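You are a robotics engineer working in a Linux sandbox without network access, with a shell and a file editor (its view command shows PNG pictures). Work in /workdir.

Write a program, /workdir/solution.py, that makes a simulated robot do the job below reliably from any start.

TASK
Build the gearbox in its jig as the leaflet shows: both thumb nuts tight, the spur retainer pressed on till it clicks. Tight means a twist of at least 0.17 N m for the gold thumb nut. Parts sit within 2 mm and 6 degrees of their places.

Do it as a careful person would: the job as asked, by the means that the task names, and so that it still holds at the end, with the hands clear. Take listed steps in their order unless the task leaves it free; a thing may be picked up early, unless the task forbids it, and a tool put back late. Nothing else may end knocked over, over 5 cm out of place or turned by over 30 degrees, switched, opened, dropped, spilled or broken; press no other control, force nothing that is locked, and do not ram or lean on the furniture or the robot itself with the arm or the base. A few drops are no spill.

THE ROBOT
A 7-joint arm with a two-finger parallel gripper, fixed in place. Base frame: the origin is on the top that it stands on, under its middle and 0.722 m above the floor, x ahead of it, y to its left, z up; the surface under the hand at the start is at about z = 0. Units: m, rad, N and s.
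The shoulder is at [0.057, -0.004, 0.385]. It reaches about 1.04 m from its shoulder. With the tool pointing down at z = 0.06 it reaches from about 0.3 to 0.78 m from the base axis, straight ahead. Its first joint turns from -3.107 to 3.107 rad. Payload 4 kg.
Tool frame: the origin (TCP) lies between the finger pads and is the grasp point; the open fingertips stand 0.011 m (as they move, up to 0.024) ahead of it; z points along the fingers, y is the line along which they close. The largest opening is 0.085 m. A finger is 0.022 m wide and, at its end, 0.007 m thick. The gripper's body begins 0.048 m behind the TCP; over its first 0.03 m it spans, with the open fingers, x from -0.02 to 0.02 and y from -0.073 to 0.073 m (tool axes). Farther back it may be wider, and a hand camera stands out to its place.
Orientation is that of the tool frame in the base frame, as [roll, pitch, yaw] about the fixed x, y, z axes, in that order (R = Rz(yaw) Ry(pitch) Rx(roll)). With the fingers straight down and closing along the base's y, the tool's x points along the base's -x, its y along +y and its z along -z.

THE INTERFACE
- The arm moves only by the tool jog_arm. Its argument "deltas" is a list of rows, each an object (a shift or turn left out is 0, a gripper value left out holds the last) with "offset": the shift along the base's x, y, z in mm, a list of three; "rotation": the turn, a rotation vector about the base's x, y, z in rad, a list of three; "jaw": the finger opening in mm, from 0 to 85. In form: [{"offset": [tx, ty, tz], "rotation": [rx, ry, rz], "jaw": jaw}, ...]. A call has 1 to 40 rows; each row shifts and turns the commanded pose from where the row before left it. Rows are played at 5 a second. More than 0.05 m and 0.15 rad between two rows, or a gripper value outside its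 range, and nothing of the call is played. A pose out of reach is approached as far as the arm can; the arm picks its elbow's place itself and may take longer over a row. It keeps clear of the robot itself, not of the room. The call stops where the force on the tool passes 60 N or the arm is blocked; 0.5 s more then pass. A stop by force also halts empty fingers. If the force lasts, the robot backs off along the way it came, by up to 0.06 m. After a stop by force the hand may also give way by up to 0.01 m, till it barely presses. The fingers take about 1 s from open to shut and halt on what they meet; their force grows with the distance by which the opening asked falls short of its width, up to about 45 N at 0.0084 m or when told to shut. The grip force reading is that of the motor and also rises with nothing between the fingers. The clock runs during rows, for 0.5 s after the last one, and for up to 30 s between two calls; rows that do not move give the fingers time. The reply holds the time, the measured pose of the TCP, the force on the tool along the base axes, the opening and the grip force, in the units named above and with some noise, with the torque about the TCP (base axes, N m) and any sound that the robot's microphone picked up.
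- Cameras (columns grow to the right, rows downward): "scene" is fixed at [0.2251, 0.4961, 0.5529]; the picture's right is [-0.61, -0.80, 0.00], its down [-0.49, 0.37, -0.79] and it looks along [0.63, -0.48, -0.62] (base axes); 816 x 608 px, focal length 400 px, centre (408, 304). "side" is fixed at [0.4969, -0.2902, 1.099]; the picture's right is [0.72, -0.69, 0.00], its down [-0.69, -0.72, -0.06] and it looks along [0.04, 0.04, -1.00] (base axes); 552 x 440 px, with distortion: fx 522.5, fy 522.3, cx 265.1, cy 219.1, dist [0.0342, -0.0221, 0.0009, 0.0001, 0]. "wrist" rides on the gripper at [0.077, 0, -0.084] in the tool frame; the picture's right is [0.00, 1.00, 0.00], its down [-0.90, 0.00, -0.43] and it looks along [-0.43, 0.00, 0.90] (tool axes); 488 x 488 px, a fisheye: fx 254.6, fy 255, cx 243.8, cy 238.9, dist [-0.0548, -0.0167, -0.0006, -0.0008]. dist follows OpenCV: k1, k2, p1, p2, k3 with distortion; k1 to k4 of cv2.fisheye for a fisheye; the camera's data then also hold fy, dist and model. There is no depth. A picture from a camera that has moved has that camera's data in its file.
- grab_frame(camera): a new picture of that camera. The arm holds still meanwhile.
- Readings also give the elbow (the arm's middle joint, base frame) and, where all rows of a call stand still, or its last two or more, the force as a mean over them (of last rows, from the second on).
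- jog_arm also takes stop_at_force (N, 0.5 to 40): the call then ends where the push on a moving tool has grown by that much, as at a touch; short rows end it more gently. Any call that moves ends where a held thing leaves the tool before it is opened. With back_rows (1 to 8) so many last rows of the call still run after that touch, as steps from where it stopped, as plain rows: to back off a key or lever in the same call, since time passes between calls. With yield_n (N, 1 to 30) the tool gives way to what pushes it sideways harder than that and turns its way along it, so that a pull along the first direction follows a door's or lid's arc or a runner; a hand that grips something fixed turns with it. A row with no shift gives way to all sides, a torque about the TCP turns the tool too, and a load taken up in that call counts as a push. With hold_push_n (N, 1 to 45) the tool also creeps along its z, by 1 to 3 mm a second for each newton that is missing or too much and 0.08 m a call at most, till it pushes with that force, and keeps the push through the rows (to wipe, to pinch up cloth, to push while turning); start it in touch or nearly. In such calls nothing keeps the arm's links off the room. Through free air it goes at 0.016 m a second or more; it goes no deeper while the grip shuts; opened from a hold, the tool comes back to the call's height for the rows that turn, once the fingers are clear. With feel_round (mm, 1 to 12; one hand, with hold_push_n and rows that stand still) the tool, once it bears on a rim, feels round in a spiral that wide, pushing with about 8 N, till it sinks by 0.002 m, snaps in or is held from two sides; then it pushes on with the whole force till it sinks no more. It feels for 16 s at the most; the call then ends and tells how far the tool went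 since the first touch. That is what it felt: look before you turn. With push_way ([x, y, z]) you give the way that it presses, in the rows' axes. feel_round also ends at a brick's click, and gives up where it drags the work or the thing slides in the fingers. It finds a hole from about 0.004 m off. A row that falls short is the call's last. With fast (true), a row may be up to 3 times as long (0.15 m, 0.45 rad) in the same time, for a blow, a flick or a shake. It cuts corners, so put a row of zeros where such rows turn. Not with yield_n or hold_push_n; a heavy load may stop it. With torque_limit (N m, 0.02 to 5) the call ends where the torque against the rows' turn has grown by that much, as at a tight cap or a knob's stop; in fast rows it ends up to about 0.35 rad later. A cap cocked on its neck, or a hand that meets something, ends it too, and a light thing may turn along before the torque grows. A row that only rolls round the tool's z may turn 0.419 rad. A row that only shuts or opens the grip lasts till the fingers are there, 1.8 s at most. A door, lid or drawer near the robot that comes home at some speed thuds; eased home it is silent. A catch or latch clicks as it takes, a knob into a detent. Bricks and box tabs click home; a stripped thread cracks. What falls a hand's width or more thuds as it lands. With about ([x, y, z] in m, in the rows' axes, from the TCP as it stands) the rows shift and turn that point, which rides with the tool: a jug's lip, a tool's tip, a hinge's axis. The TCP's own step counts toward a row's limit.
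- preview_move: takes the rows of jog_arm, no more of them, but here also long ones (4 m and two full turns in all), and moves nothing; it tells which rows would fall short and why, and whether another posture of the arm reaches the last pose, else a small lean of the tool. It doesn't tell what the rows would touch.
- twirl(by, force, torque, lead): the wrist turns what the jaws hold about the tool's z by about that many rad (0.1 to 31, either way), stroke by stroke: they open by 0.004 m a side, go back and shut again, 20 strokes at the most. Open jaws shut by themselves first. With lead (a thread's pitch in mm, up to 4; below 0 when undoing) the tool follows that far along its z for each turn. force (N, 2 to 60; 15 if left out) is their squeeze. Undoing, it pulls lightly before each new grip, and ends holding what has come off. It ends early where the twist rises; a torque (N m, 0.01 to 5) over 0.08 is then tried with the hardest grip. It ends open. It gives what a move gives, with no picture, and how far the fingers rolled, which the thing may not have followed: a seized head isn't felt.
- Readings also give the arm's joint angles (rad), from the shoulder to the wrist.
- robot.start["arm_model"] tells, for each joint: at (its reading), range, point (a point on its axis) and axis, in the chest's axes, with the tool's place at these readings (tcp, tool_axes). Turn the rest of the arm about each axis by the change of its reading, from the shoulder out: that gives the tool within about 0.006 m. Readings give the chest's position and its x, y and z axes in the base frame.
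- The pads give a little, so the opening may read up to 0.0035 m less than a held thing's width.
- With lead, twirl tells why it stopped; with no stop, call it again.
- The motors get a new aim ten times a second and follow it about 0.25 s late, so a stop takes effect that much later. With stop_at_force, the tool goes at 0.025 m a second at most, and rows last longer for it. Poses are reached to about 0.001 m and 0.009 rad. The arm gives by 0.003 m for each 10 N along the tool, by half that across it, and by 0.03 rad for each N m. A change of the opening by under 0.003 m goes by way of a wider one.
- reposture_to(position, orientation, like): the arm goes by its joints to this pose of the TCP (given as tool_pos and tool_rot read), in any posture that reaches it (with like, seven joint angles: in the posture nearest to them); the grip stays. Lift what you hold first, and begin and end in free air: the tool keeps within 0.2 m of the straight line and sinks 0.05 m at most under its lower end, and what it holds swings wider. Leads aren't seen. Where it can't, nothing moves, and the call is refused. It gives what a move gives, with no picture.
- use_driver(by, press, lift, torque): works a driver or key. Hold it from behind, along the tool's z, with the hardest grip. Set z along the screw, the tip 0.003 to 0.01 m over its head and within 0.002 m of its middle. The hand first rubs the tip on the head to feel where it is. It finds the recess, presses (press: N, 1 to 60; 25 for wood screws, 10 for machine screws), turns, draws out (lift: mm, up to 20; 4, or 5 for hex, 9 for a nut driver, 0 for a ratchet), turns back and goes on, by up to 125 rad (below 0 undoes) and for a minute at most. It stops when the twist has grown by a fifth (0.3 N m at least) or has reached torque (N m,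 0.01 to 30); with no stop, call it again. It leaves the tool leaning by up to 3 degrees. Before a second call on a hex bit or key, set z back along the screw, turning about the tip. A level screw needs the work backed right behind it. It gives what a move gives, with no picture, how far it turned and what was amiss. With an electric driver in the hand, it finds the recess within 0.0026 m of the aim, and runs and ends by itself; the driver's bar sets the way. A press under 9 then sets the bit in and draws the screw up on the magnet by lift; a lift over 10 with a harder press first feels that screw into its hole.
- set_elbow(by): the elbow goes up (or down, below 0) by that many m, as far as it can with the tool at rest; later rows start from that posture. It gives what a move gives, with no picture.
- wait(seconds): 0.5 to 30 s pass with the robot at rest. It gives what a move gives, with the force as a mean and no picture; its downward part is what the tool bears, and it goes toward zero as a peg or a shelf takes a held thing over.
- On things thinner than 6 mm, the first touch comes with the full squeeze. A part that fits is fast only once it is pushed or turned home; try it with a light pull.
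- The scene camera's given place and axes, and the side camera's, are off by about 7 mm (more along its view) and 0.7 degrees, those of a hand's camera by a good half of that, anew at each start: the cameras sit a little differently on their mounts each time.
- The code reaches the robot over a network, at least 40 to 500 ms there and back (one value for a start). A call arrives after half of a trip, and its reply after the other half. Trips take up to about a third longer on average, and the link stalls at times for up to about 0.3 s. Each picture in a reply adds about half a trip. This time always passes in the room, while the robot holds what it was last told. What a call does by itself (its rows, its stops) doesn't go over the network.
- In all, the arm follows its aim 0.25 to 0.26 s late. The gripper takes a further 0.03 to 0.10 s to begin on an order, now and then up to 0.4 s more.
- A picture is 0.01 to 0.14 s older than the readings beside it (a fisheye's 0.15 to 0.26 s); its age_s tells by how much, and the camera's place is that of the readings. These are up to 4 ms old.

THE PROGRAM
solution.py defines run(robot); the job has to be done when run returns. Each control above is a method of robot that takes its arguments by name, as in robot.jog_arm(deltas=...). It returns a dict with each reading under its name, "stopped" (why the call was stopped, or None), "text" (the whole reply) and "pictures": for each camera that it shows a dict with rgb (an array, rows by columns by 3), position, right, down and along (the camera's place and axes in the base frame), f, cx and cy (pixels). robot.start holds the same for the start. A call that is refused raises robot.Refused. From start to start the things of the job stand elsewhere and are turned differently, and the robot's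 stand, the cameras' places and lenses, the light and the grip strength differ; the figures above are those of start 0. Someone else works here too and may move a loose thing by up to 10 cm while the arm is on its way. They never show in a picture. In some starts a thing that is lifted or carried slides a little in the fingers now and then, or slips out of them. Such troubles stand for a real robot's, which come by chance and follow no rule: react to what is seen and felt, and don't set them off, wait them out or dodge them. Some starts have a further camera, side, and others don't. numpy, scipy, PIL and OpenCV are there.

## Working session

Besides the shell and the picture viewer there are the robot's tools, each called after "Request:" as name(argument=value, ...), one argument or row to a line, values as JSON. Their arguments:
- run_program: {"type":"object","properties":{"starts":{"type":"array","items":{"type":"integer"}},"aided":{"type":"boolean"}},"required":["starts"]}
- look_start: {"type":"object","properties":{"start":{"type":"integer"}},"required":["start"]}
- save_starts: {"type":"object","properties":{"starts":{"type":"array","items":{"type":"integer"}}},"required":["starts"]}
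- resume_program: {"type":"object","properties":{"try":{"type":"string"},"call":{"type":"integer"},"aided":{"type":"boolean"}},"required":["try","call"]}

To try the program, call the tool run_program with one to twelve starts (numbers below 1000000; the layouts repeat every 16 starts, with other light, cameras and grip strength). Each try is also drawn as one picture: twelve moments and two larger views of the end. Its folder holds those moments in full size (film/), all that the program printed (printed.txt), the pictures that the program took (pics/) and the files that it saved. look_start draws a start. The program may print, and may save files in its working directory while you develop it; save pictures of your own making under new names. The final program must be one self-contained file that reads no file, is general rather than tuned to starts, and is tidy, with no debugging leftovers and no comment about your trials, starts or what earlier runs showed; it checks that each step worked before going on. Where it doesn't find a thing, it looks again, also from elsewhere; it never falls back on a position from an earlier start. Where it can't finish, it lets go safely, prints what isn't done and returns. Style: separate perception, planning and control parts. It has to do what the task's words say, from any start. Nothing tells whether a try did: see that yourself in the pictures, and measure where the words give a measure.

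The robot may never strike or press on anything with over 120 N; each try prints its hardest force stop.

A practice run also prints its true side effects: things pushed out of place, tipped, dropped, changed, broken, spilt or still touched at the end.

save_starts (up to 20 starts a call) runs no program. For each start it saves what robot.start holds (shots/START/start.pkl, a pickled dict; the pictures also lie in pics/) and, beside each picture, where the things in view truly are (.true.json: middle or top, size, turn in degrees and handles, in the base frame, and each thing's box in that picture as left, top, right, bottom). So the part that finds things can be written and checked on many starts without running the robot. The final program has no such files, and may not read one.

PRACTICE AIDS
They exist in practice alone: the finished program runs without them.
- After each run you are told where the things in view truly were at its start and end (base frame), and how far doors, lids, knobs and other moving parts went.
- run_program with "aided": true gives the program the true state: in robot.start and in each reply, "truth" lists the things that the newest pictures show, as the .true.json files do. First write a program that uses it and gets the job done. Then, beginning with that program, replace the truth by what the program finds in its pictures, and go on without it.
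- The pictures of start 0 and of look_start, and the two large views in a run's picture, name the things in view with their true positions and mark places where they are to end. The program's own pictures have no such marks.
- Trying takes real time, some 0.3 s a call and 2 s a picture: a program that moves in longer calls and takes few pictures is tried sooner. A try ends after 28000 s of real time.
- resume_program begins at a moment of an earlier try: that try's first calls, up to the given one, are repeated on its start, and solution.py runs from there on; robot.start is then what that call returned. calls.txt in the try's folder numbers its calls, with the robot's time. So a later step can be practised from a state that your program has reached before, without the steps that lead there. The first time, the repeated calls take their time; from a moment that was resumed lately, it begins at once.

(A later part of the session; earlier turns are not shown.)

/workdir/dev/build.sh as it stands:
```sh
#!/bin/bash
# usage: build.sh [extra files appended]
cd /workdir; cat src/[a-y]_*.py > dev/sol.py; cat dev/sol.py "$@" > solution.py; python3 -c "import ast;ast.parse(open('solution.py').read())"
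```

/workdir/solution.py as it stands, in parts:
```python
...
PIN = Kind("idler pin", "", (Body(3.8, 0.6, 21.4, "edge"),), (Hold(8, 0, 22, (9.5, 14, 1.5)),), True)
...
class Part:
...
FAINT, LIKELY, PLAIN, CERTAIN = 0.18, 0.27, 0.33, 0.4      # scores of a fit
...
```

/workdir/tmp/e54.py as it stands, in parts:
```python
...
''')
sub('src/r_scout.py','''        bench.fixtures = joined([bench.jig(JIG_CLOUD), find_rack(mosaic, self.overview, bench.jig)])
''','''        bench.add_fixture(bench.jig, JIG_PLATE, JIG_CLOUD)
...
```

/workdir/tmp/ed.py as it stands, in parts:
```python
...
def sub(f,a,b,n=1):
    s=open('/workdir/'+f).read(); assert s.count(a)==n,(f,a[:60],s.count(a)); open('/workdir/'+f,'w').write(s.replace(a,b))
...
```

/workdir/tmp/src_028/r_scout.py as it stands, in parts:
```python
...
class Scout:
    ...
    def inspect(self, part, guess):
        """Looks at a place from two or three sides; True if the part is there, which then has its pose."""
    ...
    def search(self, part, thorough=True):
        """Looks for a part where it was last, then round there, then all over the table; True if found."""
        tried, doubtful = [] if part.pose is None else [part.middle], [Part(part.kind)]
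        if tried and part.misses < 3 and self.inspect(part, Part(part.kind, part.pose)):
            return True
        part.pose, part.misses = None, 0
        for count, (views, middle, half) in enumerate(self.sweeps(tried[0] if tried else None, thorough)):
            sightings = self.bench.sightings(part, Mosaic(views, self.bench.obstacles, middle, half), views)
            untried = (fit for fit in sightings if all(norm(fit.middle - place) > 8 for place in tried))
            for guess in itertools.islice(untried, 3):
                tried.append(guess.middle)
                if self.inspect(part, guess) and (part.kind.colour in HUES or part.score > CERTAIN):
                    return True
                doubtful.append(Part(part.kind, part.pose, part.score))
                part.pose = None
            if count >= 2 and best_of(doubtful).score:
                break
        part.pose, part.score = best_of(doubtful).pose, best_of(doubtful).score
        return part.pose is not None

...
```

```bash
cd /workdir; grep -h "inspect.*idler pin" runs/023_start81/log.txt runs/023_start91/log.txt | head -12
cat > tmp/e60.py <<'E'
from ed import *
sub('src/r_scout.py','''        if tried and part.misses < 3 and self.inspect(part, Part(part.kind, part.pose)):
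            return True
''','''        if tried and part.misses < 3 and self.inspect(part, Part(part.kind, part.pose)):
            if part.handled or part.kind is not PIN or part.score > CERTAIN:      # many things look like the pin
                return True
            doubtful.append(Part(part.kind, part.pose, part.score))
''')
E
cd tmp && python3 e60.py && cd .. && dev/build.sh && awk 'length>120' solution.py | wc -l; timeout 560 python dev/mock.py 0.1 3 2>&1 | tail -20
```

```text
 179.8  inspect #28 idler pin False guess [227.2 159.8  13.5] 0.00 | idler pin s-0.18 at [229.1 170.5  10.7] tilt 0
 209.8  inspect #31 idler pin True guess [141.5 493.8  11. ] 0.21 | idler pin s0.40 at [141.4 493.8  10.7] tilt 0 ERR [ 0.4 -0.2 -0.3] ttilt 0
 219.5  inspect #32 idler pin False guess [-127.1  285.4   11. ] 0.18 | idler pin s0.40 at [141.4 493.8  10.7] tilt 0
 245.5  inspect #35 idler pin True guess [-139.3  251.    11. ] 0.17 | idler pin s0.37 at [-130.9  255.4    3.8] tilt 90 ERR [-271.9 -238.6   -7.2] ttilt 0
 331.3  inspect #49 idler pin False guess [-140.7  205.2   11. ] 0.17 | idler pin s0.37 at [-130.9  255.4    3.8] tilt 90
 331.3  inspect #49 idler pin False guess [-127.6   88.5   11. ] 0.14 | idler pin s0.37 at [-130.9  255.4    3.8] tilt 90
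 378.9  inspect #52 idler pin True guess [381.9 804.   11. ] 0.13 | idler pin s0.37 at [371.3 811.9   3.8] tilt 90
 592.7  inspect #66 idler pin False guess [166.9 499.   11. ] 0.00 | idler pin s-0.24 at [196.9 482.2   3.8] tilt 90 ERR [ 107.9 -103.8   -0.2] ttilt 90
 639.3  inspect #70 idler pin True guess [ 87.9 587.7   3.8] 0.39 | idler pin s0.58 at [ 89.8 586.3   3.8] tilt 90 ERR [ 0.8  0.3 -0.2] ttilt 90
 708.8  inspect #75 idler pin True guess [363.9 352.7  11. ] 0.00 | idler pin s0.59 at [364.4 353.1  10.7] tilt 0
 214.4  inspect #31 idler pin False guess [ 411.9 -182.4   11.8] 0.00 | idler pin s-0.12 at [ 395.5 -187.7    3.8] tilt 90 ERR [-463.5  198.3   -7.2] ttilt 0
 246.7  inspect #34 idler pin True guess [391.2 160.1  11. ] 0.13 | idler pin s0.32 at [381.6 172.2   3.8] tilt 90 ERR [-477.4  558.2   -7.2] ttilt 0
0
0 26s 556 calls DROP gearbox case t0 [ 8. 31.] | differential gear lean10/10 w12 | top shaft lean20/20 w8 | DROP top shaft t0 [ 229. -135.] | top shaft lean10/10 w8 | DROP top shaft t99 [  47. -121.] | top shaft lean65/34 w8 | gold thumb nut lean55/55 w22 | DROP slipper plate t90 [ 117. -108.] | slipper plate lean135/45 w38 | yellow spur gear lean10/10 w53 | !! The gearbox is built.
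1 108s 618 calls DROP large blue bearing t0 [-102.    7.] | DROP idler gear t90 [-74. -62.] | idler gear lean45/45 w31 | differential gear lean10/10 w12 | DROP differential gear t128 [54. 44.] | differential gear lean80/49 w47 | DROP differential gear t24 [107.   7.] | differential gear lean10/16 w12 | DROP differential gear t24 [104. -27.] | differential gear lean10/28 w12 | small red bearing lean10/10 w22 | DROP small red bearing t90 [ -5. -33.] | !! small red bearing: there is no room to take hold of it | !! small red bearing: there is no room to take hold of it | !! small red bearing: there is no room to take hold of it | small red bearing lean60/30 w22 | yellow spur gear lean20/20 w53 | spur retainer lean40/40 w16 | !! The gearbox is built.
2 44s 653 calls DROP large blue bearing t0 [83. 27.] | differential gear lean30/30 w12 | top shaft lean10/10 w8 | DROP gearbox cover t0 [-166.   63.] | gold thumb nut lean10/10 w22 | DROP gold thumb nut t180 [-117.   66.] | gold thumb nut lean140/40 w22 | gold thumb nut lean120/60 w22 | gold thumb nut lean60/30 w22 | DROP small red bearing t0 [ -73. -115.] | slipper plate lean50/50 w38 | DROP yellow spur gear t90 [  55. -166.] | yellow spur gear lean140/51 w53 | DROP yellow spur gear t0 [-114. -262.] | !! The gearbox is built.
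3 46s 706 calls DROP large blue bearing t0 [ 23. -44.] | idler gear lean10/10 w31 | DROP idler gear t90 [150.  66.] | idler gear lean45/45 w31 | top shaft lean30/30 w8 | DROP gearbox cover t0 [-275.  -21.] | DROP gold thumb nut t180 [-36. -75.] | gold thumb nut lean120/60 w22 | DROP gold thumb nut t0 [-73. -39.] | DROP large blue bearing t0 [-86. -78.] | DROP slipper plate t90 [-47. -73.] | slipper plate lean45/45 w38 | DROP slipper plate t90 [ -27. -106.] | slipper plate lean50/41 w38 | DROP slipper plate t90 [ -54. -138.] | slipper plate lean45/45 w38 | yellow spur gear lean20/20 w53 | !! The gearbox is built.
5 17s 488 calls DROP gearbox case t0 [-26.  29.] | differential gear lean10/10 w12 | gold thumb nut lean20/20 w22 | DROP gold thumb nut t90 [ -21. -216.] | gold thumb nut lean60/30 w22 | slipper plate lean40/40 w38 | DROP slipper plate t0 [ 362. -118.] | slipper plate lean40/40 w38 | yellow spur gear lean20/20 w53 | !! The gearbox is built.
6 14s 412 calls DROP gearbox case t0 [-13.  32.] | idler pin lean30/30 w8 | idler gear lean20/20 w31 | differential gear lean30/30 w12 | gearbox cover lean10/10 w59 | slipper plate lean10/10 w38 | !! The gearbox is built.
7 12s 381 calls top shaft lean10/10 w8 | gearbox cover lean10/10 w59 | yellow spur gear lean20/20 w53 | !! The gearbox is built.
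9 56s 592 calls idler pin lean10/10 w8 | idler gear lean30/30 w31 | differential gear lean10/10 w12 | top shaft lean100/21 w8 | DROP top shaft t99 [ 94. -34.] | top shaft lean50/56 w8 | gold thumb nut lean30/30 w22 | large blue bearing lean20/20 w28 | DROP large blue bearing t0 [ 46. -71.] | slipper plate lean20/20 w38 | DROP slipper plate t0 [155. -59.] | slipper plate lean10/10 w38 | yellow spur gear lean10/10 w53 | DROP spur retainer t0 [-66. -44.] | DROP spur retainer t90 [-62. -38.] | PINCH spur retainer | spur retainer lean60/30 w16 | DROP spur retainer t0 [-158. -113.] | !! The gearbox is built.
10 14s 459 calls idler gear lean10/10 w31 | differential gear lean10/10 w12 | gold thumb nut lean10/10 w22 | DROP gold thumb nut t0 [-130.   81.] | DROP yellow spur gear t0 [153.  15.] | !! The gearbox is built.
11 41s 635 calls idler pin lean30/30 w8 | idler gear lean40/40 w31 | differential gear lean20/11 w12 | gold thumb nut lean20/20 w22 | DROP small red bearing t0 [-146.  -94.] | DROP small red bearing t0 [-141.  -87.] | DROP small red bearing t90 [-128.  -96.] | small red bearing lean100/14 w22 | small red bearing lean120/30 w22 | DROP small red bearing t90 [-146. -136.] | small red bearing lean60/30 w22 | slipper plate lean40/40 w38 | yellow spur gear lean20/20 w53 | DROP yellow spur gear t90 [163.   4.] | yellow spur gear lean120/36 w53 | !! The gearbox is built.
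13 24s 555 calls DROP gearbox case t0 [-2.  9.] | DROP small red bearing t90 [-35. -84.] | small red bearing lean120/30 w22 | DROP small red bearing t0 [-185.  -55.] | idler gear lean10/10 w31 | differential gear lean20/20 w12 | gold thumb nut lean20/20 w22 | DROP gold thumb nut t90 [-100. -119.] | gold thumb nut lean60/30 w22 | DROP spur retainer t0 [-304.   78.] | !! The gearbox is built.
14 27s 619 calls DROP gearbox case t0 [-40. 142.] | DROP large blue bearing t0 [69. 36.] | DROP small red bearing t90 [ -78. -218.] | small red bearing lean120/30 w22 | DROP small red bearing t0 [  -2. -271.] | differential gear lean20/20 w12 | DROP differential gear t0 [-46. -45.] | DROP top shaft t0 [ 162. -221.] | DROP gold thumb nut t0 [-39. -77.] | DROP large blue bearing t90 [-177.  -48.] | large blue bearing lean125/35 w28 | slipper plate lean40/40 w38 | yellow spur gear lean10/10 w53 | !! The gearbox is built.
```

```bash
cd /workdir; cat src/a_head.py src/b_models.py
```

```text
"""Builds the leaflet's gearbox in its jig, guided by the hand camera and by touch.

Lengths are in millimetres, angles in radians and forces in newtons.
The file runs from models over perception, planning and control to the job itself.
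"""
import itertools
from contextlib import suppress
from dataclasses import dataclass, replace
from functools import cache, cached_property, lru_cache

import cv2
import numpy as np
from scipy import ndimage
from scipy.optimize import least_squares
from scipy.spatial import ConvexHull, cKDTree
from scipy.spatial.transform import Rotation

# ======================================================================================
# Geometry
# ======================================================================================

X, Y, UP = np.eye(3)


def wrap(angle):
    return (angle + np.pi) % (2 * np.pi) - np.pi


def norm(v):
    return np.linalg.norm(v, axis=-1)


def unit(v):
    return v / (norm(v)[..., None] + 1e-12)


def rot(vector):
    return Rotation.from_rotvec(vector).as_matrix()


def rotvec(matrix):
    return Rotation.from_matrix(matrix).as_rotvec()


def bearing_of(v):
    return np.arctan2(v[1], v[0])


def spokes(count):
    """Evenly spread level unit vectors."""
    angle = np.arange(count) * 2 * np.pi / count
    return np.c_[np.cos(angle), np.sin(angle), np.zeros(count)]


class Pose:
    """A rigid frame; `a @ b` chains frames and `a(points)` maps points out of it."""

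    def __init__(self, p=(0, 0, 0), R=np.eye(3)):
        self.p, self.R = np.array(p, float), np.array(R, float)

    def __matmul__(self, other):
        return Pose(self(other.p), self.R @ other.R)

    def __call__(self, points):
        return np.asarray(points, float) @ self.R.T + self.p

    def local(self, points):
        return (np.asarray(points, float) - self.p) @ self.R

    def inverse(self):
        return Pose(-self.p @ self.R, self.R.T)

    def shifted(self, offset):
        return Pose(self.p + offset, self.R)

    def turned(self, vector, about):
        turn = rot(vector)
        return Pose(about + turn @ (self.p - about), turn @ self.R)

    def angle_to(self, other):
        return np.arccos(np.clip(((self.R * other.R).sum() - 1) / 2, -1, 1))

    def is_near(self, other, distance, angle):
        return norm(self.p - other.p) < distance and self.angle_to(other) < angle

    @property
    def yaw(self):
        return bearing_of(self.R[:, 0])

    @property
    def axis(self):
        return self.R[:, 2]

    @property
    def tilt(self):
        return np.arccos(np.clip(self.R[2, 2], -1, 1))


def level_pose(x, y, z, yaw=0.0):
    return Pose((x, y, z), rot(yaw * UP))


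def attitude(heading, lean=0.0):
    """Tool axes: camera side toward `heading`, fingers swung from the vertical toward it by `lean`."""
    return rot(heading * UP) @ np.diag([1.0, -1.0, -1.0]) @ rot(lean * Y)


def along_polygon(corners, spacing):
    """Evenly spaced points of a counter-clockwise polygon, and its outward normals there."""
    sides = np.roll(corners, -1, 0) - corners
    starts = np.r_[0, np.cumsum(norm(sides))]
    at = np.arange(spacing / 2, starts[-1], spacing)
    side = np.searchsorted(starts, at) - 1
    way = unit(sides)[side]
    return corners[side] + way * (at - starts[side])[:, None], np.c_[way[:, 1], -way[:, 0]]


def polygon_distance(points, corners):
    """Signed distance of points from a convex counter-clockwise polygon."""
    way = unit(np.roll(corners, -1, 0) - corners)
    outward = np.c_[way[:, 1], -way[:, 0]]
    return (points[..., :2] @ outward.T - (corners * outward).sum(1)).max(-1)


def rectangle(length, width):
    return np.array([[1, -1], [1, 1], [-1, 1], [-1, -1]]) * [length / 2, width / 2]


def at_height(points, z):
    return np.concatenate([points[..., :2], np.full(points.shape[:-1] + (1,), float(z))], -1)


def joined(clouds):
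    return np.concatenate([np.zeros((0, 3)), *clouds])


def distances(points, cloud):
    """From each point to the nearest one of a cloud."""
    return cKDTree(cloud).query(points)[0]


def prism_points(corners, low, high, spacing):
    """Points on the top and the sides of an upright prism."""
    grid = np.stack(np.meshgrid(*map(np.arange, corners.min(0), corners.max(0), (spacing, spacing))), -1)
    rim = np.r_[along_polygon(corners, spacing)[0], corners]
    return np.concatenate([at_height(grid[polygon_distance(grid, corners) < 0], high)]
                          + [at_height(rim, z) for z in np.arange(high, low, -spacing)])


def cylinder_points(radius, low, high, spacing):
    """Points all over an upright cylinder."""
    def ring(r, z):
        return spokes(int(2 * np.pi * r / spacing) + 3) * r + z * UP
    levels = np.linspace(low, high, int((high - low) / spacing) + 2)
    return np.concatenate([ring(radius, z) for z in levels]
                          + [ring(r, z) for r in np.arange(radius - spacing, 0, -spacing) for z in (low, high)])


# ======================================================================================
# Models: the kit and the robot
# ======================================================================================

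HALF_OUTLINE = np.array([[85.5, 1.9], [84.4, 5.2], [81.2, 7.9], [42.3, 28.0], [33.1, 29.5],
                         [-42.7, 17.0], [-78.1, 8.9], [-82.6, 7.2], [-85.4, 2.7]])
OUTLINE = np.r_[HALF_OUTLINE, HALF_OUTLINE[::-1] * [1, -1]]   # of case, cover and the line on the jig
JIG_PLATE, JIG_HEIGHT = rectangle(222, 94), 12.0
JIG_PINS = [(x, y * side, 0) for x, y in ((-91, 0), (-58, 17), (62, 24), (91, 0)) for side in (-1, 1)]
JIG_CLOUD = joined([prism_points(JIG_PLATE, -JIG_HEIGHT, 0, 4.5), *(cylinder_points(4, 0, 8, 4) + p for p in JIG_PINS)])
RACK_PLATE, RACK_HEIGHT, RACK_BOSSES = rectangle(183, 59), 5.0, np.outer([-54.5, 11.7, 69.6], X)
RACK_CLOUD = joined([prism_points(RACK_PLATE, 0, RACK_HEIGHT, 4.5),
                     *(cylinder_points(11.5, RACK_HEIGHT, 13, 4) + p for p in RACK_BOSSES)])
SHAFT_X, IDLER_X, DIFF_X, STUD_X = -34.0, -7.0, 33.0, 77.0     # stations along the case
STUDS = np.outer([-STUD_X, STUD_X], X)
CASE_TOP, BOSS_TOP, STUD_TOP, COVER_HEIGHT = 9.0, 17.0, 51.0, 27.0


@dataclass(frozen=True)
class Body:
    """An upright cylinder in a part's frame or, with no radius, the OUTLINE prism.

    `cue` tells how its inside differs from its outside in a picture: a colour ("-" before it where
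    the colour is outside), "dark", "light" or just "edge". `rings` are (radius, cue) on its end faces.
    """
    radius: float
    low: float
    high: float
    cue: str
    rings: tuple = ()
    x: float = 0.0
    teeth: float = 0.0          # how far they stand out of the radius
    hollow: bool = False
    weight: float = 1.0         # of its edges in a fit

    @cached_property
    def rim(self):
        """Points round the body at z = 0, and the outward normals there."""
        if not self.radius:
            return tuple(at_height(flat, 0) for flat in along_polygon(OUTLINE, 4.0))
        outward = spokes(int(max(16, 2.4 * self.radius)))
        return outward * self.radius + self.x * X, outward

    def hides(self, points, eye):
        """Which points lie behind the body, seen from `eye`."""
        rim, outward = self.rim
        normals = np.r_[outward[::2], [UP, -UP]]
        limits = np.r_[(rim * outward).sum(1)[::2] - 0.03 * self.radius, self.high, -self.low] - 0.2
        closing = (eye - points) @ normals.T + 1e-9
        crossing = (limits - points @ normals.T) / closing
        return np.where(closing < 0, crossing, 0).max(1) < np.where(closing > 0, crossing, 1).min(1)


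@dataclass(frozen=True)
class Hold:
    """A place for the fingers: two upright lines on a part, `width` apart, from `low` to `high`."""
    width: float
    low: float = 0.0
    high: float = 0.0
    tips: tuple = ()            # heights for the fingertips over the part's foot, the best first
    x: float = 0.0
    sides: int = 1              # from how many sides a part that isn't round can be taken here
    firm: float = 8.0           # the length of contact at which the part can't swing between the pads
    loose: bool = False         # a pinch across the part as it lies, which may turn it

    @property
    def opening(self):
        return self.width + (6 if self.loose else 10)


@dataclass(frozen=True, eq=False)
class Kind:
    """A kind of part. Its frame has the origin under its middle and z up, as it is built in."""
    name: str
    colour: str
    bodies: tuple
    holds: tuple
    reversible: bool = False    # the same either way up
    rests: tuple = (np.pi / 2,)     # the tilts at which it can lie once it has fallen over

    @cached_property
    def height(self):
        return max(body.high for body in self.bodies)

    @cached_property
    def is_round(self):
        return all(body.radius for body in self.bodies)

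    @cached_property
    def widest(self):
        return max(self.bodies, key=lambda body: body.radius or np.inf)

    @cached_property
    def radius(self):
        return self.widest.radius + self.widest.teeth or OUTLINE.max()

    @cached_property
    def middle(self):
        return (self.widest.low + self.widest.high) / 2 * UP

    @cached_property
    def cloud(self):
        return np.concatenate([cylinder_points(b.radius + b.teeth, b.low, b.high, 3.5) + b.x * X if b.radius
                               else prism_points(OUTLINE, -0.1, b.high, 4.5) for b in self.bodies])


CASE = Kind("gearbox case", "", (
    Body(0, 0, CASE_TOP, "edge"),
    Body(14.1, CASE_TOP, 12.8, "light", ((11.6, "dark"),), SHAFT_X),
    Body(17.1, CASE_TOP, 12.8, "light", ((14.6, "dark"),), DIFF_X),
    Body(8, CASE_TOP, BOSS_TOP, "light", ((4.0, "dark"),), IDLER_X),
    *(Body(3, CASE_TOP, STUD_TOP, "edge", (), x) for x in (-STUD_X, STUD_X))),
    (Hold(16, CASE_TOP, BOSS_TOP, (10.2,), IDLER_X, 24), Hold(59, 0, CASE_TOP, (1.5,), 31, 2)))
COVER = Kind("gearbox cover", "blue", (
    Body(0, 0, COVER_HEIGHT, "blue"),
    Body(14.2, COVER_HEIGHT, 31, "edge", (), SHAFT_X, hollow=True),
    Body(17.2, COVER_HEIGHT, 31, "edge", (), DIFF_X, hollow=True),
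    *(Body(radius, COVER_HEIGHT, COVER_HEIGHT, "dark", (), x)
      for x, radius in ((-STUD_X, 3), (SHAFT_X, 5.4), (DIFF_X, 7.3), (STUD_X, 3)))),
    (Hold(59, 0, COVER_HEIGHT, (2, 5, 10, 14), 31, 2, 25),), rests=(np.pi,))
BLUE_BEARING = Kind("large blue bearing", "cyan", (
    Body(14, 0, 8, "edge", ((11.8, "cyan"), (8.0, "-cyan"), (6.4, "dark"))),), (Hold(28, 0, 8, (3.0, 1.5)),), True)
RED_BEARING = Kind("small red bearing", "red", (
    Body(11, 0, 8, "edge", ((9.1, "red"), (5.7, "-red"), (3.9, "dark"))),), (Hold(22, 0, 8, (3.0, 1.5)),), True)
PIN = Kind("idler pin", "", (Body(3.8, 0.6, 21.4, "edge"),), (Hold(8, 0, 22, (9.5, 14, 1.5)),), True)
IDLER = Kind("idler gear", "", (
    Body(15.6, 0, 12, "light", ((3.7, "dark"),), teeth=0.9),), (Hold(31, 0, 12, (2, 7)),), True)
DIFF = Kind("differential gear", "black", (
    Body(6, 0, 8, "edge"), Body(23.2, 8, 20, "edge", teeth=1.0), Body(23.2, 8, 20, "black", teeth=1.0, weight=0.3),
    Body(6, 20, 41.2, "edge"), Body(5.2, 42, 42, "edge", weight=4.0)),
    (Hold(12, 20, 42, (24,)), Hold(47, 8, 20, (6,))), rests=(2.23, 0.425))
SHAFT = Kind("top shaft", "black", (
    Body(4, 0, 8, "edge"), Body(10.6, 8, 20, "edge", teeth=0.8), Body(10.6, 8, 20, "black", teeth=0.8, weight=0.3),
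    Body(3.9, 20, 61.6, "edge")),
    (Hold(8, 20, 62, (35, 24, 48)),), rests=(1.73,))
NUT = Kind("gold thumb nut", "gold", (
    Body(7.6, 0, 2.4, "gold", ((2.9, "dark"),)), Body(10.4, 2.4, 12, "gold", ((2.9, "dark"),), teeth=0.5)),
    (Hold(22, 2.4, 12, (3,)),), rests=(np.pi / 2, np.pi))
SLIPPER = Kind("slipper plate", "orange", (
    Body(18.7, 0, 8, "orange", ((3.7, "dark"),)),), (Hold(38, 0, 8, (1.5,)),), True)
SPUR = Kind("yellow spur gear", "yellow", (
    Body(27, 0, 8, "yellow", ((3.7, "dark"),), teeth=0.9),), (Hold(53, 0, 8, (1.5,)),), True)
RETAINER = Kind("spur retainer", "purple", (
    Body(4, 0, 0, "dark"), Body(7.7, 0, 14, "purple", teeth=0.5)), (Hold(16.5, 0, 14, (3,)),), rests=(np.pi / 2, np.pi))
COVER_TOP = Kind("top of the cover", "", tuple(body for body in COVER.bodies if body.radius > 4), ())
RACK_BOSS = Kind("boss of the rack", "", (Body(10.4, RACK_HEIGHT, 13, "edge", ((4.5, "dark"),)),), ())


@dataclass(frozen=True, eq=False)
class Step:
    """A part's place: its station along the case and the height of its foot over the jig."""
    kind: Kind
    x: float
    z: float
    entry: float                # how far over its place it first meets other parts
    guided: float               # how far over its place it can be let go without falling off
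    proud: float = 0.0          # how far over its place it rests until it is fastened


STEPS = (Step(CASE, 0, 0, 9, 5.5),
         Step(BLUE_BEARING, DIFF_X, 9, 4, 5.5), Step(RED_BEARING, SHAFT_X, 9, 4, 5.5),
         Step(PIN, IDLER_X, 9, 8, 5), Step(IDLER, IDLER_X, 17, 14, 10),
         Step(DIFF, DIFF_X, 9, 12, 5), Step(SHAFT, SHAFT_X, 9, 12, 5),
         Step(COVER, 0, 9, 62, 37),
         Step(NUT, STUD_X, 36, 15, 11, 6), Step(NUT, -STUD_X, 36, 15, 11, 6),
         Step(BLUE_BEARING, DIFF_X, 36, 15, 10), Step(RED_BEARING, SHAFT_X, 36, 35, 30),
         Step(SLIPPER, SHAFT_X, 44, 27, 22), Step(SPUR, SHAFT_X, 52, 19, 14),
         Step(RETAINER, SHAFT_X, 60, 11, 8, 4))


@lru_cache
def assembly(count, station=None):
    """The gearbox after so many steps, or just the round parts on one of its stations, as one part."""
    steps = [step for step in STEPS[:count] if station is None or step.kind.is_round and step.x == station]
    return Kind("gearbox", "", tuple(replace(body, x=body.x + step.x, low=body.low + step.z, high=body.high + step.z)
                                     for step in steps for body in step.kind.bodies), ())


LEAFLET_WIDTH = 422.0
CEILING = 280.0                                                # nothing on the table stands taller
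BACK_WALL = np.mgrid[-1000:1000:30, 410:411, 0:750:30].reshape(3, -1).T     # behind the leaflets, in the jig's frame
SHOULDER = np.array([60.0, 0.0, 385.0])
UPPER_ARM, FOREARM, HAND = 421.0, 314.5, 310.0
OPEN, PAD_HALF_WIDTH = 85.0, 11.0
NOMINAL_MOUNT = Pose((77, 0, -84), rot(-0.445 * Y) @ rot(np.pi / 2 * UP))
ROBOT_STAND = joined([prism_points(rectangle(220, 345) + [17, 45], 65, 102, 12), cylinder_points(108, 0, 65, 15),
                      cylinder_points(50, 100, 400, 15) + at_height(SHOULDER, 0),
                      cylinder_points(30, 100, 400, 15) + [-55, 170, 0]])
ROBOT_MARGIN = joined([cylinder_points(140, 200, 750, 30) + at_height(SHOULDER, 0),     # where the arm won't go
                       cylinder_points(90, 100, 750, 30) + [-55, 170, 0]])


def tip_reach(opening):
    """How far the fingertips stand ahead of the TCP."""
    return np.interp(opening, [0, 10, 20, 30, 40, 50, 60, 70, 85],
                     [24.0, 24.4, 24.2, 23.5, 22.4, 20.8, 18.9, 16.2, 10.9])


@lru_cache
def hand_boxes(opening, closing_to=None):
    """The hand as boxes (low corner, high corner) in the tool frame, from the fingertips back."""
    inner = opening if closing_to is None else closing_to
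    gap, half, tip, heel = inner / 2, opening / 2, tip_reach(inner), -70 - 0.28 * opening
    links = zip(np.linspace(half + 31, min(61 + half / 4, 67), 4)[1:], np.linspace(tip - 53, heel + 5, 4))
    finger = np.array([[[-11, gap, tip - 9], [11, half + 7.5, tip]],
                       [[-11, gap, tip - 42], [11, half + 14, tip - 7]],
                       [[-19, gap, heel], [19, half + 31, tip - 41]],
                       *([[-14, gap, heel], [14, y, z]] for y, z in links)])
    body = [[[-20, -46, -100], [20, 46, -50]], [[-39, -39, -240], [39, 39, -95]],
            [[-57, -22, -132], [-35, 22, -81]], [[35, -17, -130], [108, 17, -78]],
            [[35, -47, -177], [82, 47, -133]], [[-55, -55, -360], [55, 55, -240]]]
    return np.r_[np.stack([finger, np.sort(finger * [1, -1, 1], axis=1)], 1).reshape(-1, 2, 3), body]


HAND_CLEARANCES = np.r_[[1.5] * 12, [6.0] * 6]                  # for each of these boxes
```

```bash
cd /workdir; cat src/p_arm.py; python3 -m pyflakes solution.py 2>&1 | head; grep -n -i "open(\|pickle\|truth\|debug\|trial\|\bstart\b\|\brun\b" solution.py
```

```text
# ======================================================================================
# Control: the arm
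# ======================================================================================


class Trouble(Exception):
    """A step did not work out."""
    cost = 1.0      # in patience


class Unreachable(Trouble):
    """The arm can't get to a pose."""
    cost = 0.3


class Lost(Trouble):
    """A part is nowhere to be seen."""
    cost = 4.0


class Dropped(Trouble):
    """The part is no longer between the fingers."""


class Arm:
    """Moves the robot and keeps its latest readings."""

    def __init__(self, robot):
        self.robot = robot
        self.linkage = Linkage(robot.start)
        self.camera = Camera(robot.start["pictures"]["wrist"])
        self.read(robot.start)
        self.aim = self.came_from = self.tool
        self.held_width = 0.0
        self.heard_click = False
        self.shunned = []       # poses that did not work out

    def read(self, reply):
        self.reply = reply
        self.tool = Pose(np.array(reply["tool_pos"]) * 1000, Rotation.from_euler("xyz", reply["tool_rot"]).as_matrix())
        self.joints = np.array(reply["joint angles"])
        self.force = np.array(reply.get("mean force", reply["force"]))
        self.opening = reply["opening"] * 1000

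    def call(self, control, aim=None, **arguments):
        """Runs a control of the robot that is meant to leave the commanded pose at `aim`."""
        self.came_from = self.tool
        try:
            self.read(getattr(self.robot, control)(**arguments))
        except self.robot.Refused as refusal:
            raise Unreachable(f"{control} was refused: {refusal}") from None
        self.heard_click |= any(sound in self.reply["text"] for sound in ("click", "snap"))
        cut_short = self.reply["stopped"] or "out of reach" in self.reply["text"]
        self.aim = self.tool if aim is None or cut_short else aim
        if self.held_width and ("left the tool" in self.reply["text"] or self.opening < self.held_width / 2):
            self.held_width = 0.0
            raise Dropped("it slipped out of the fingers")

    def line(self, goal, step=20.0, rest=0, **options):
        """A straight move in rows of `step`, with `rest` still rows at its end."""
        shift, turn = goal.p - self.aim.p, rotvec(goal.R @ self.aim.R.T)
        count = int(np.clip(np.ceil(max(norm(shift) / step, norm(turn) / 0.1)), 1, 40 - rest))
        rows = [{"offset": (shift / count).tolist(), "rotation": (turn / count).tolist()}] * count
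        self.call("jog_arm", goal, deltas=rows + [{}] * rest, **options)

    def shift(self, offset, **options):
        self.line(self.aim.shifted(offset), **options)

    def steer(self, goal, **options):
        """A straight move that makes up for the joints' present lag."""
        self.line(Pose(goal.p + self.aim.p - self.tool.p, goal.R @ self.tool.R.T @ self.aim.R), **options)

    def creep(self, goal, tolerance=0.45):
        """Closes in on a pose in shrinking steps; False if something is touched on the way."""
        start = self.tool.p - goal.p
        for gap in [gap for gap in (8, 3, 1) if gap < norm(start)] + [0] * 7:
            self.steer(goal.shifted(gap * unit(start)), step=5, rest=1, stop_at_force=6)
            if self.reply["stopped"]:
                return False
            if self.tool.is_near(goal, tolerance, tolerance / 50):
                break
            tolerance += 0.12 * (gap == 0)      # the joints stick and slip, so a further step may do worse
        return True

    def touch(self, goal, force=3.0):
        """Goes slowly toward a pose until something is met."""
        self.steer(goal, step=1.2, stop_at_force=force)

    def press(self, force, seconds=2.0, **options):
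        self.call("jog_arm", deltas=[{}] * round(5 * seconds), hold_push_n=force, push_way=[0, 0, -1], **options)

    def jaw(self, opening):
        self.held_width = 0.0
        if abs(opening - self.opening) > 1.5:
            self.call("jog_arm", self.aim, deltas=[{"jaw": float(np.clip(opening, 0, OPEN))}, {}])

    def grasp(self, hold):
        """Shuts the fingers; True if they meet something of the hold's width."""
        self.jaw(0)
        if (4 if hold.loose else hold.width - 4) < self.opening < hold.width + 2.5:
            self.held_width = min(self.opening, 8) if hold.loose else hold.width
        return bool(self.held_width)

    def swing(self, goal):
        """A move by the joints that ends with the elbow up."""
        try:
            self.call("reposture_to", goal, position=(goal.p / 1000).tolist(), like=posture(goal).tolist(),
                      orientation=Rotation.from_matrix(goal.R).as_euler("xyz").tolist())
        except Unreachable:
            self.shunned.append(goal)
            raise
        if not self.tool.is_near(goal, 15, 0.1):
            self.shunned.append(goal)
            self.line(self.tool.shifted(40 * UP))
            raise Unreachable("the arm was held up on its way")

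    def travel(self, goal, space, load=()):
        """Goes to a pose by a route that keeps the hand and its load clear."""
        boxes = np.array([*hand_boxes(self.opening), *load])
        route = posture(goal) is not None and plan_route(self.linkage, space, self.joints, self.tool, goal, boxes)
        if not route:
            self.shunned.append(goal)
            raise Unreachable("there is no clear way for the arm")
        for pose in route:
            self.swing(pose)

    def look(self):
        self.call("wait", self.aim, seconds=0.5)
        rgb = self.robot.grab_frame(camera="wrist")["pictures"]["wrist"]["rgb"]
        return View(self.camera, np.ascontiguousarray(rgb), self.tool, self.opening)


python3.13: No module named pyflakes
1211:    def __init__(self, start):
1212:        model, chest = start["arm_model"], np.array(start["chest position"])
1240:def segment_gap(points, start, end):
1242:    way = unit(end - start)
1243:    along = np.clip((points - start) @ way, 0, norm(end - start))
1244:    return norm(points - start - along[:, None] * way).min(initial=np.inf)
1289:def plan_route(linkage, space, joints, start, goal, boxes, margin=14.0):
1291:    margins = [min(margin, space.room(end, boxes) - 3) for end in (start, goal)]
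1294:    poses = [start, goal] + [pose for pose in [*stopovers(start), midway, *stopovers(goal)[::-1]]
1609:        self.linkage = Linkage(robot.start)
1610:        self.camera = Camera(robot.start["pictures"]["wrist"])
1611:        self.read(robot.start)
1654:        start = self.tool.p - goal.p
1655:        for gap in [gap for gap in (8, 3, 1) if gap < norm(start)] + [0] * 7:
1656:            self.steer(goal.shifted(gap * unit(start)), step=5, rest=1, stop_at_force=6)
2212:def run(robot):
```

```bash
cd /workdir; dev/build.sh; cp solution.py tmp/final_a.py; rm -rf tmp/src_029; cp -r src tmp/src_029; md5sum solution.py
```

```text
cff8c729f913661a94d65b235d6b1d9a  solution.py
```

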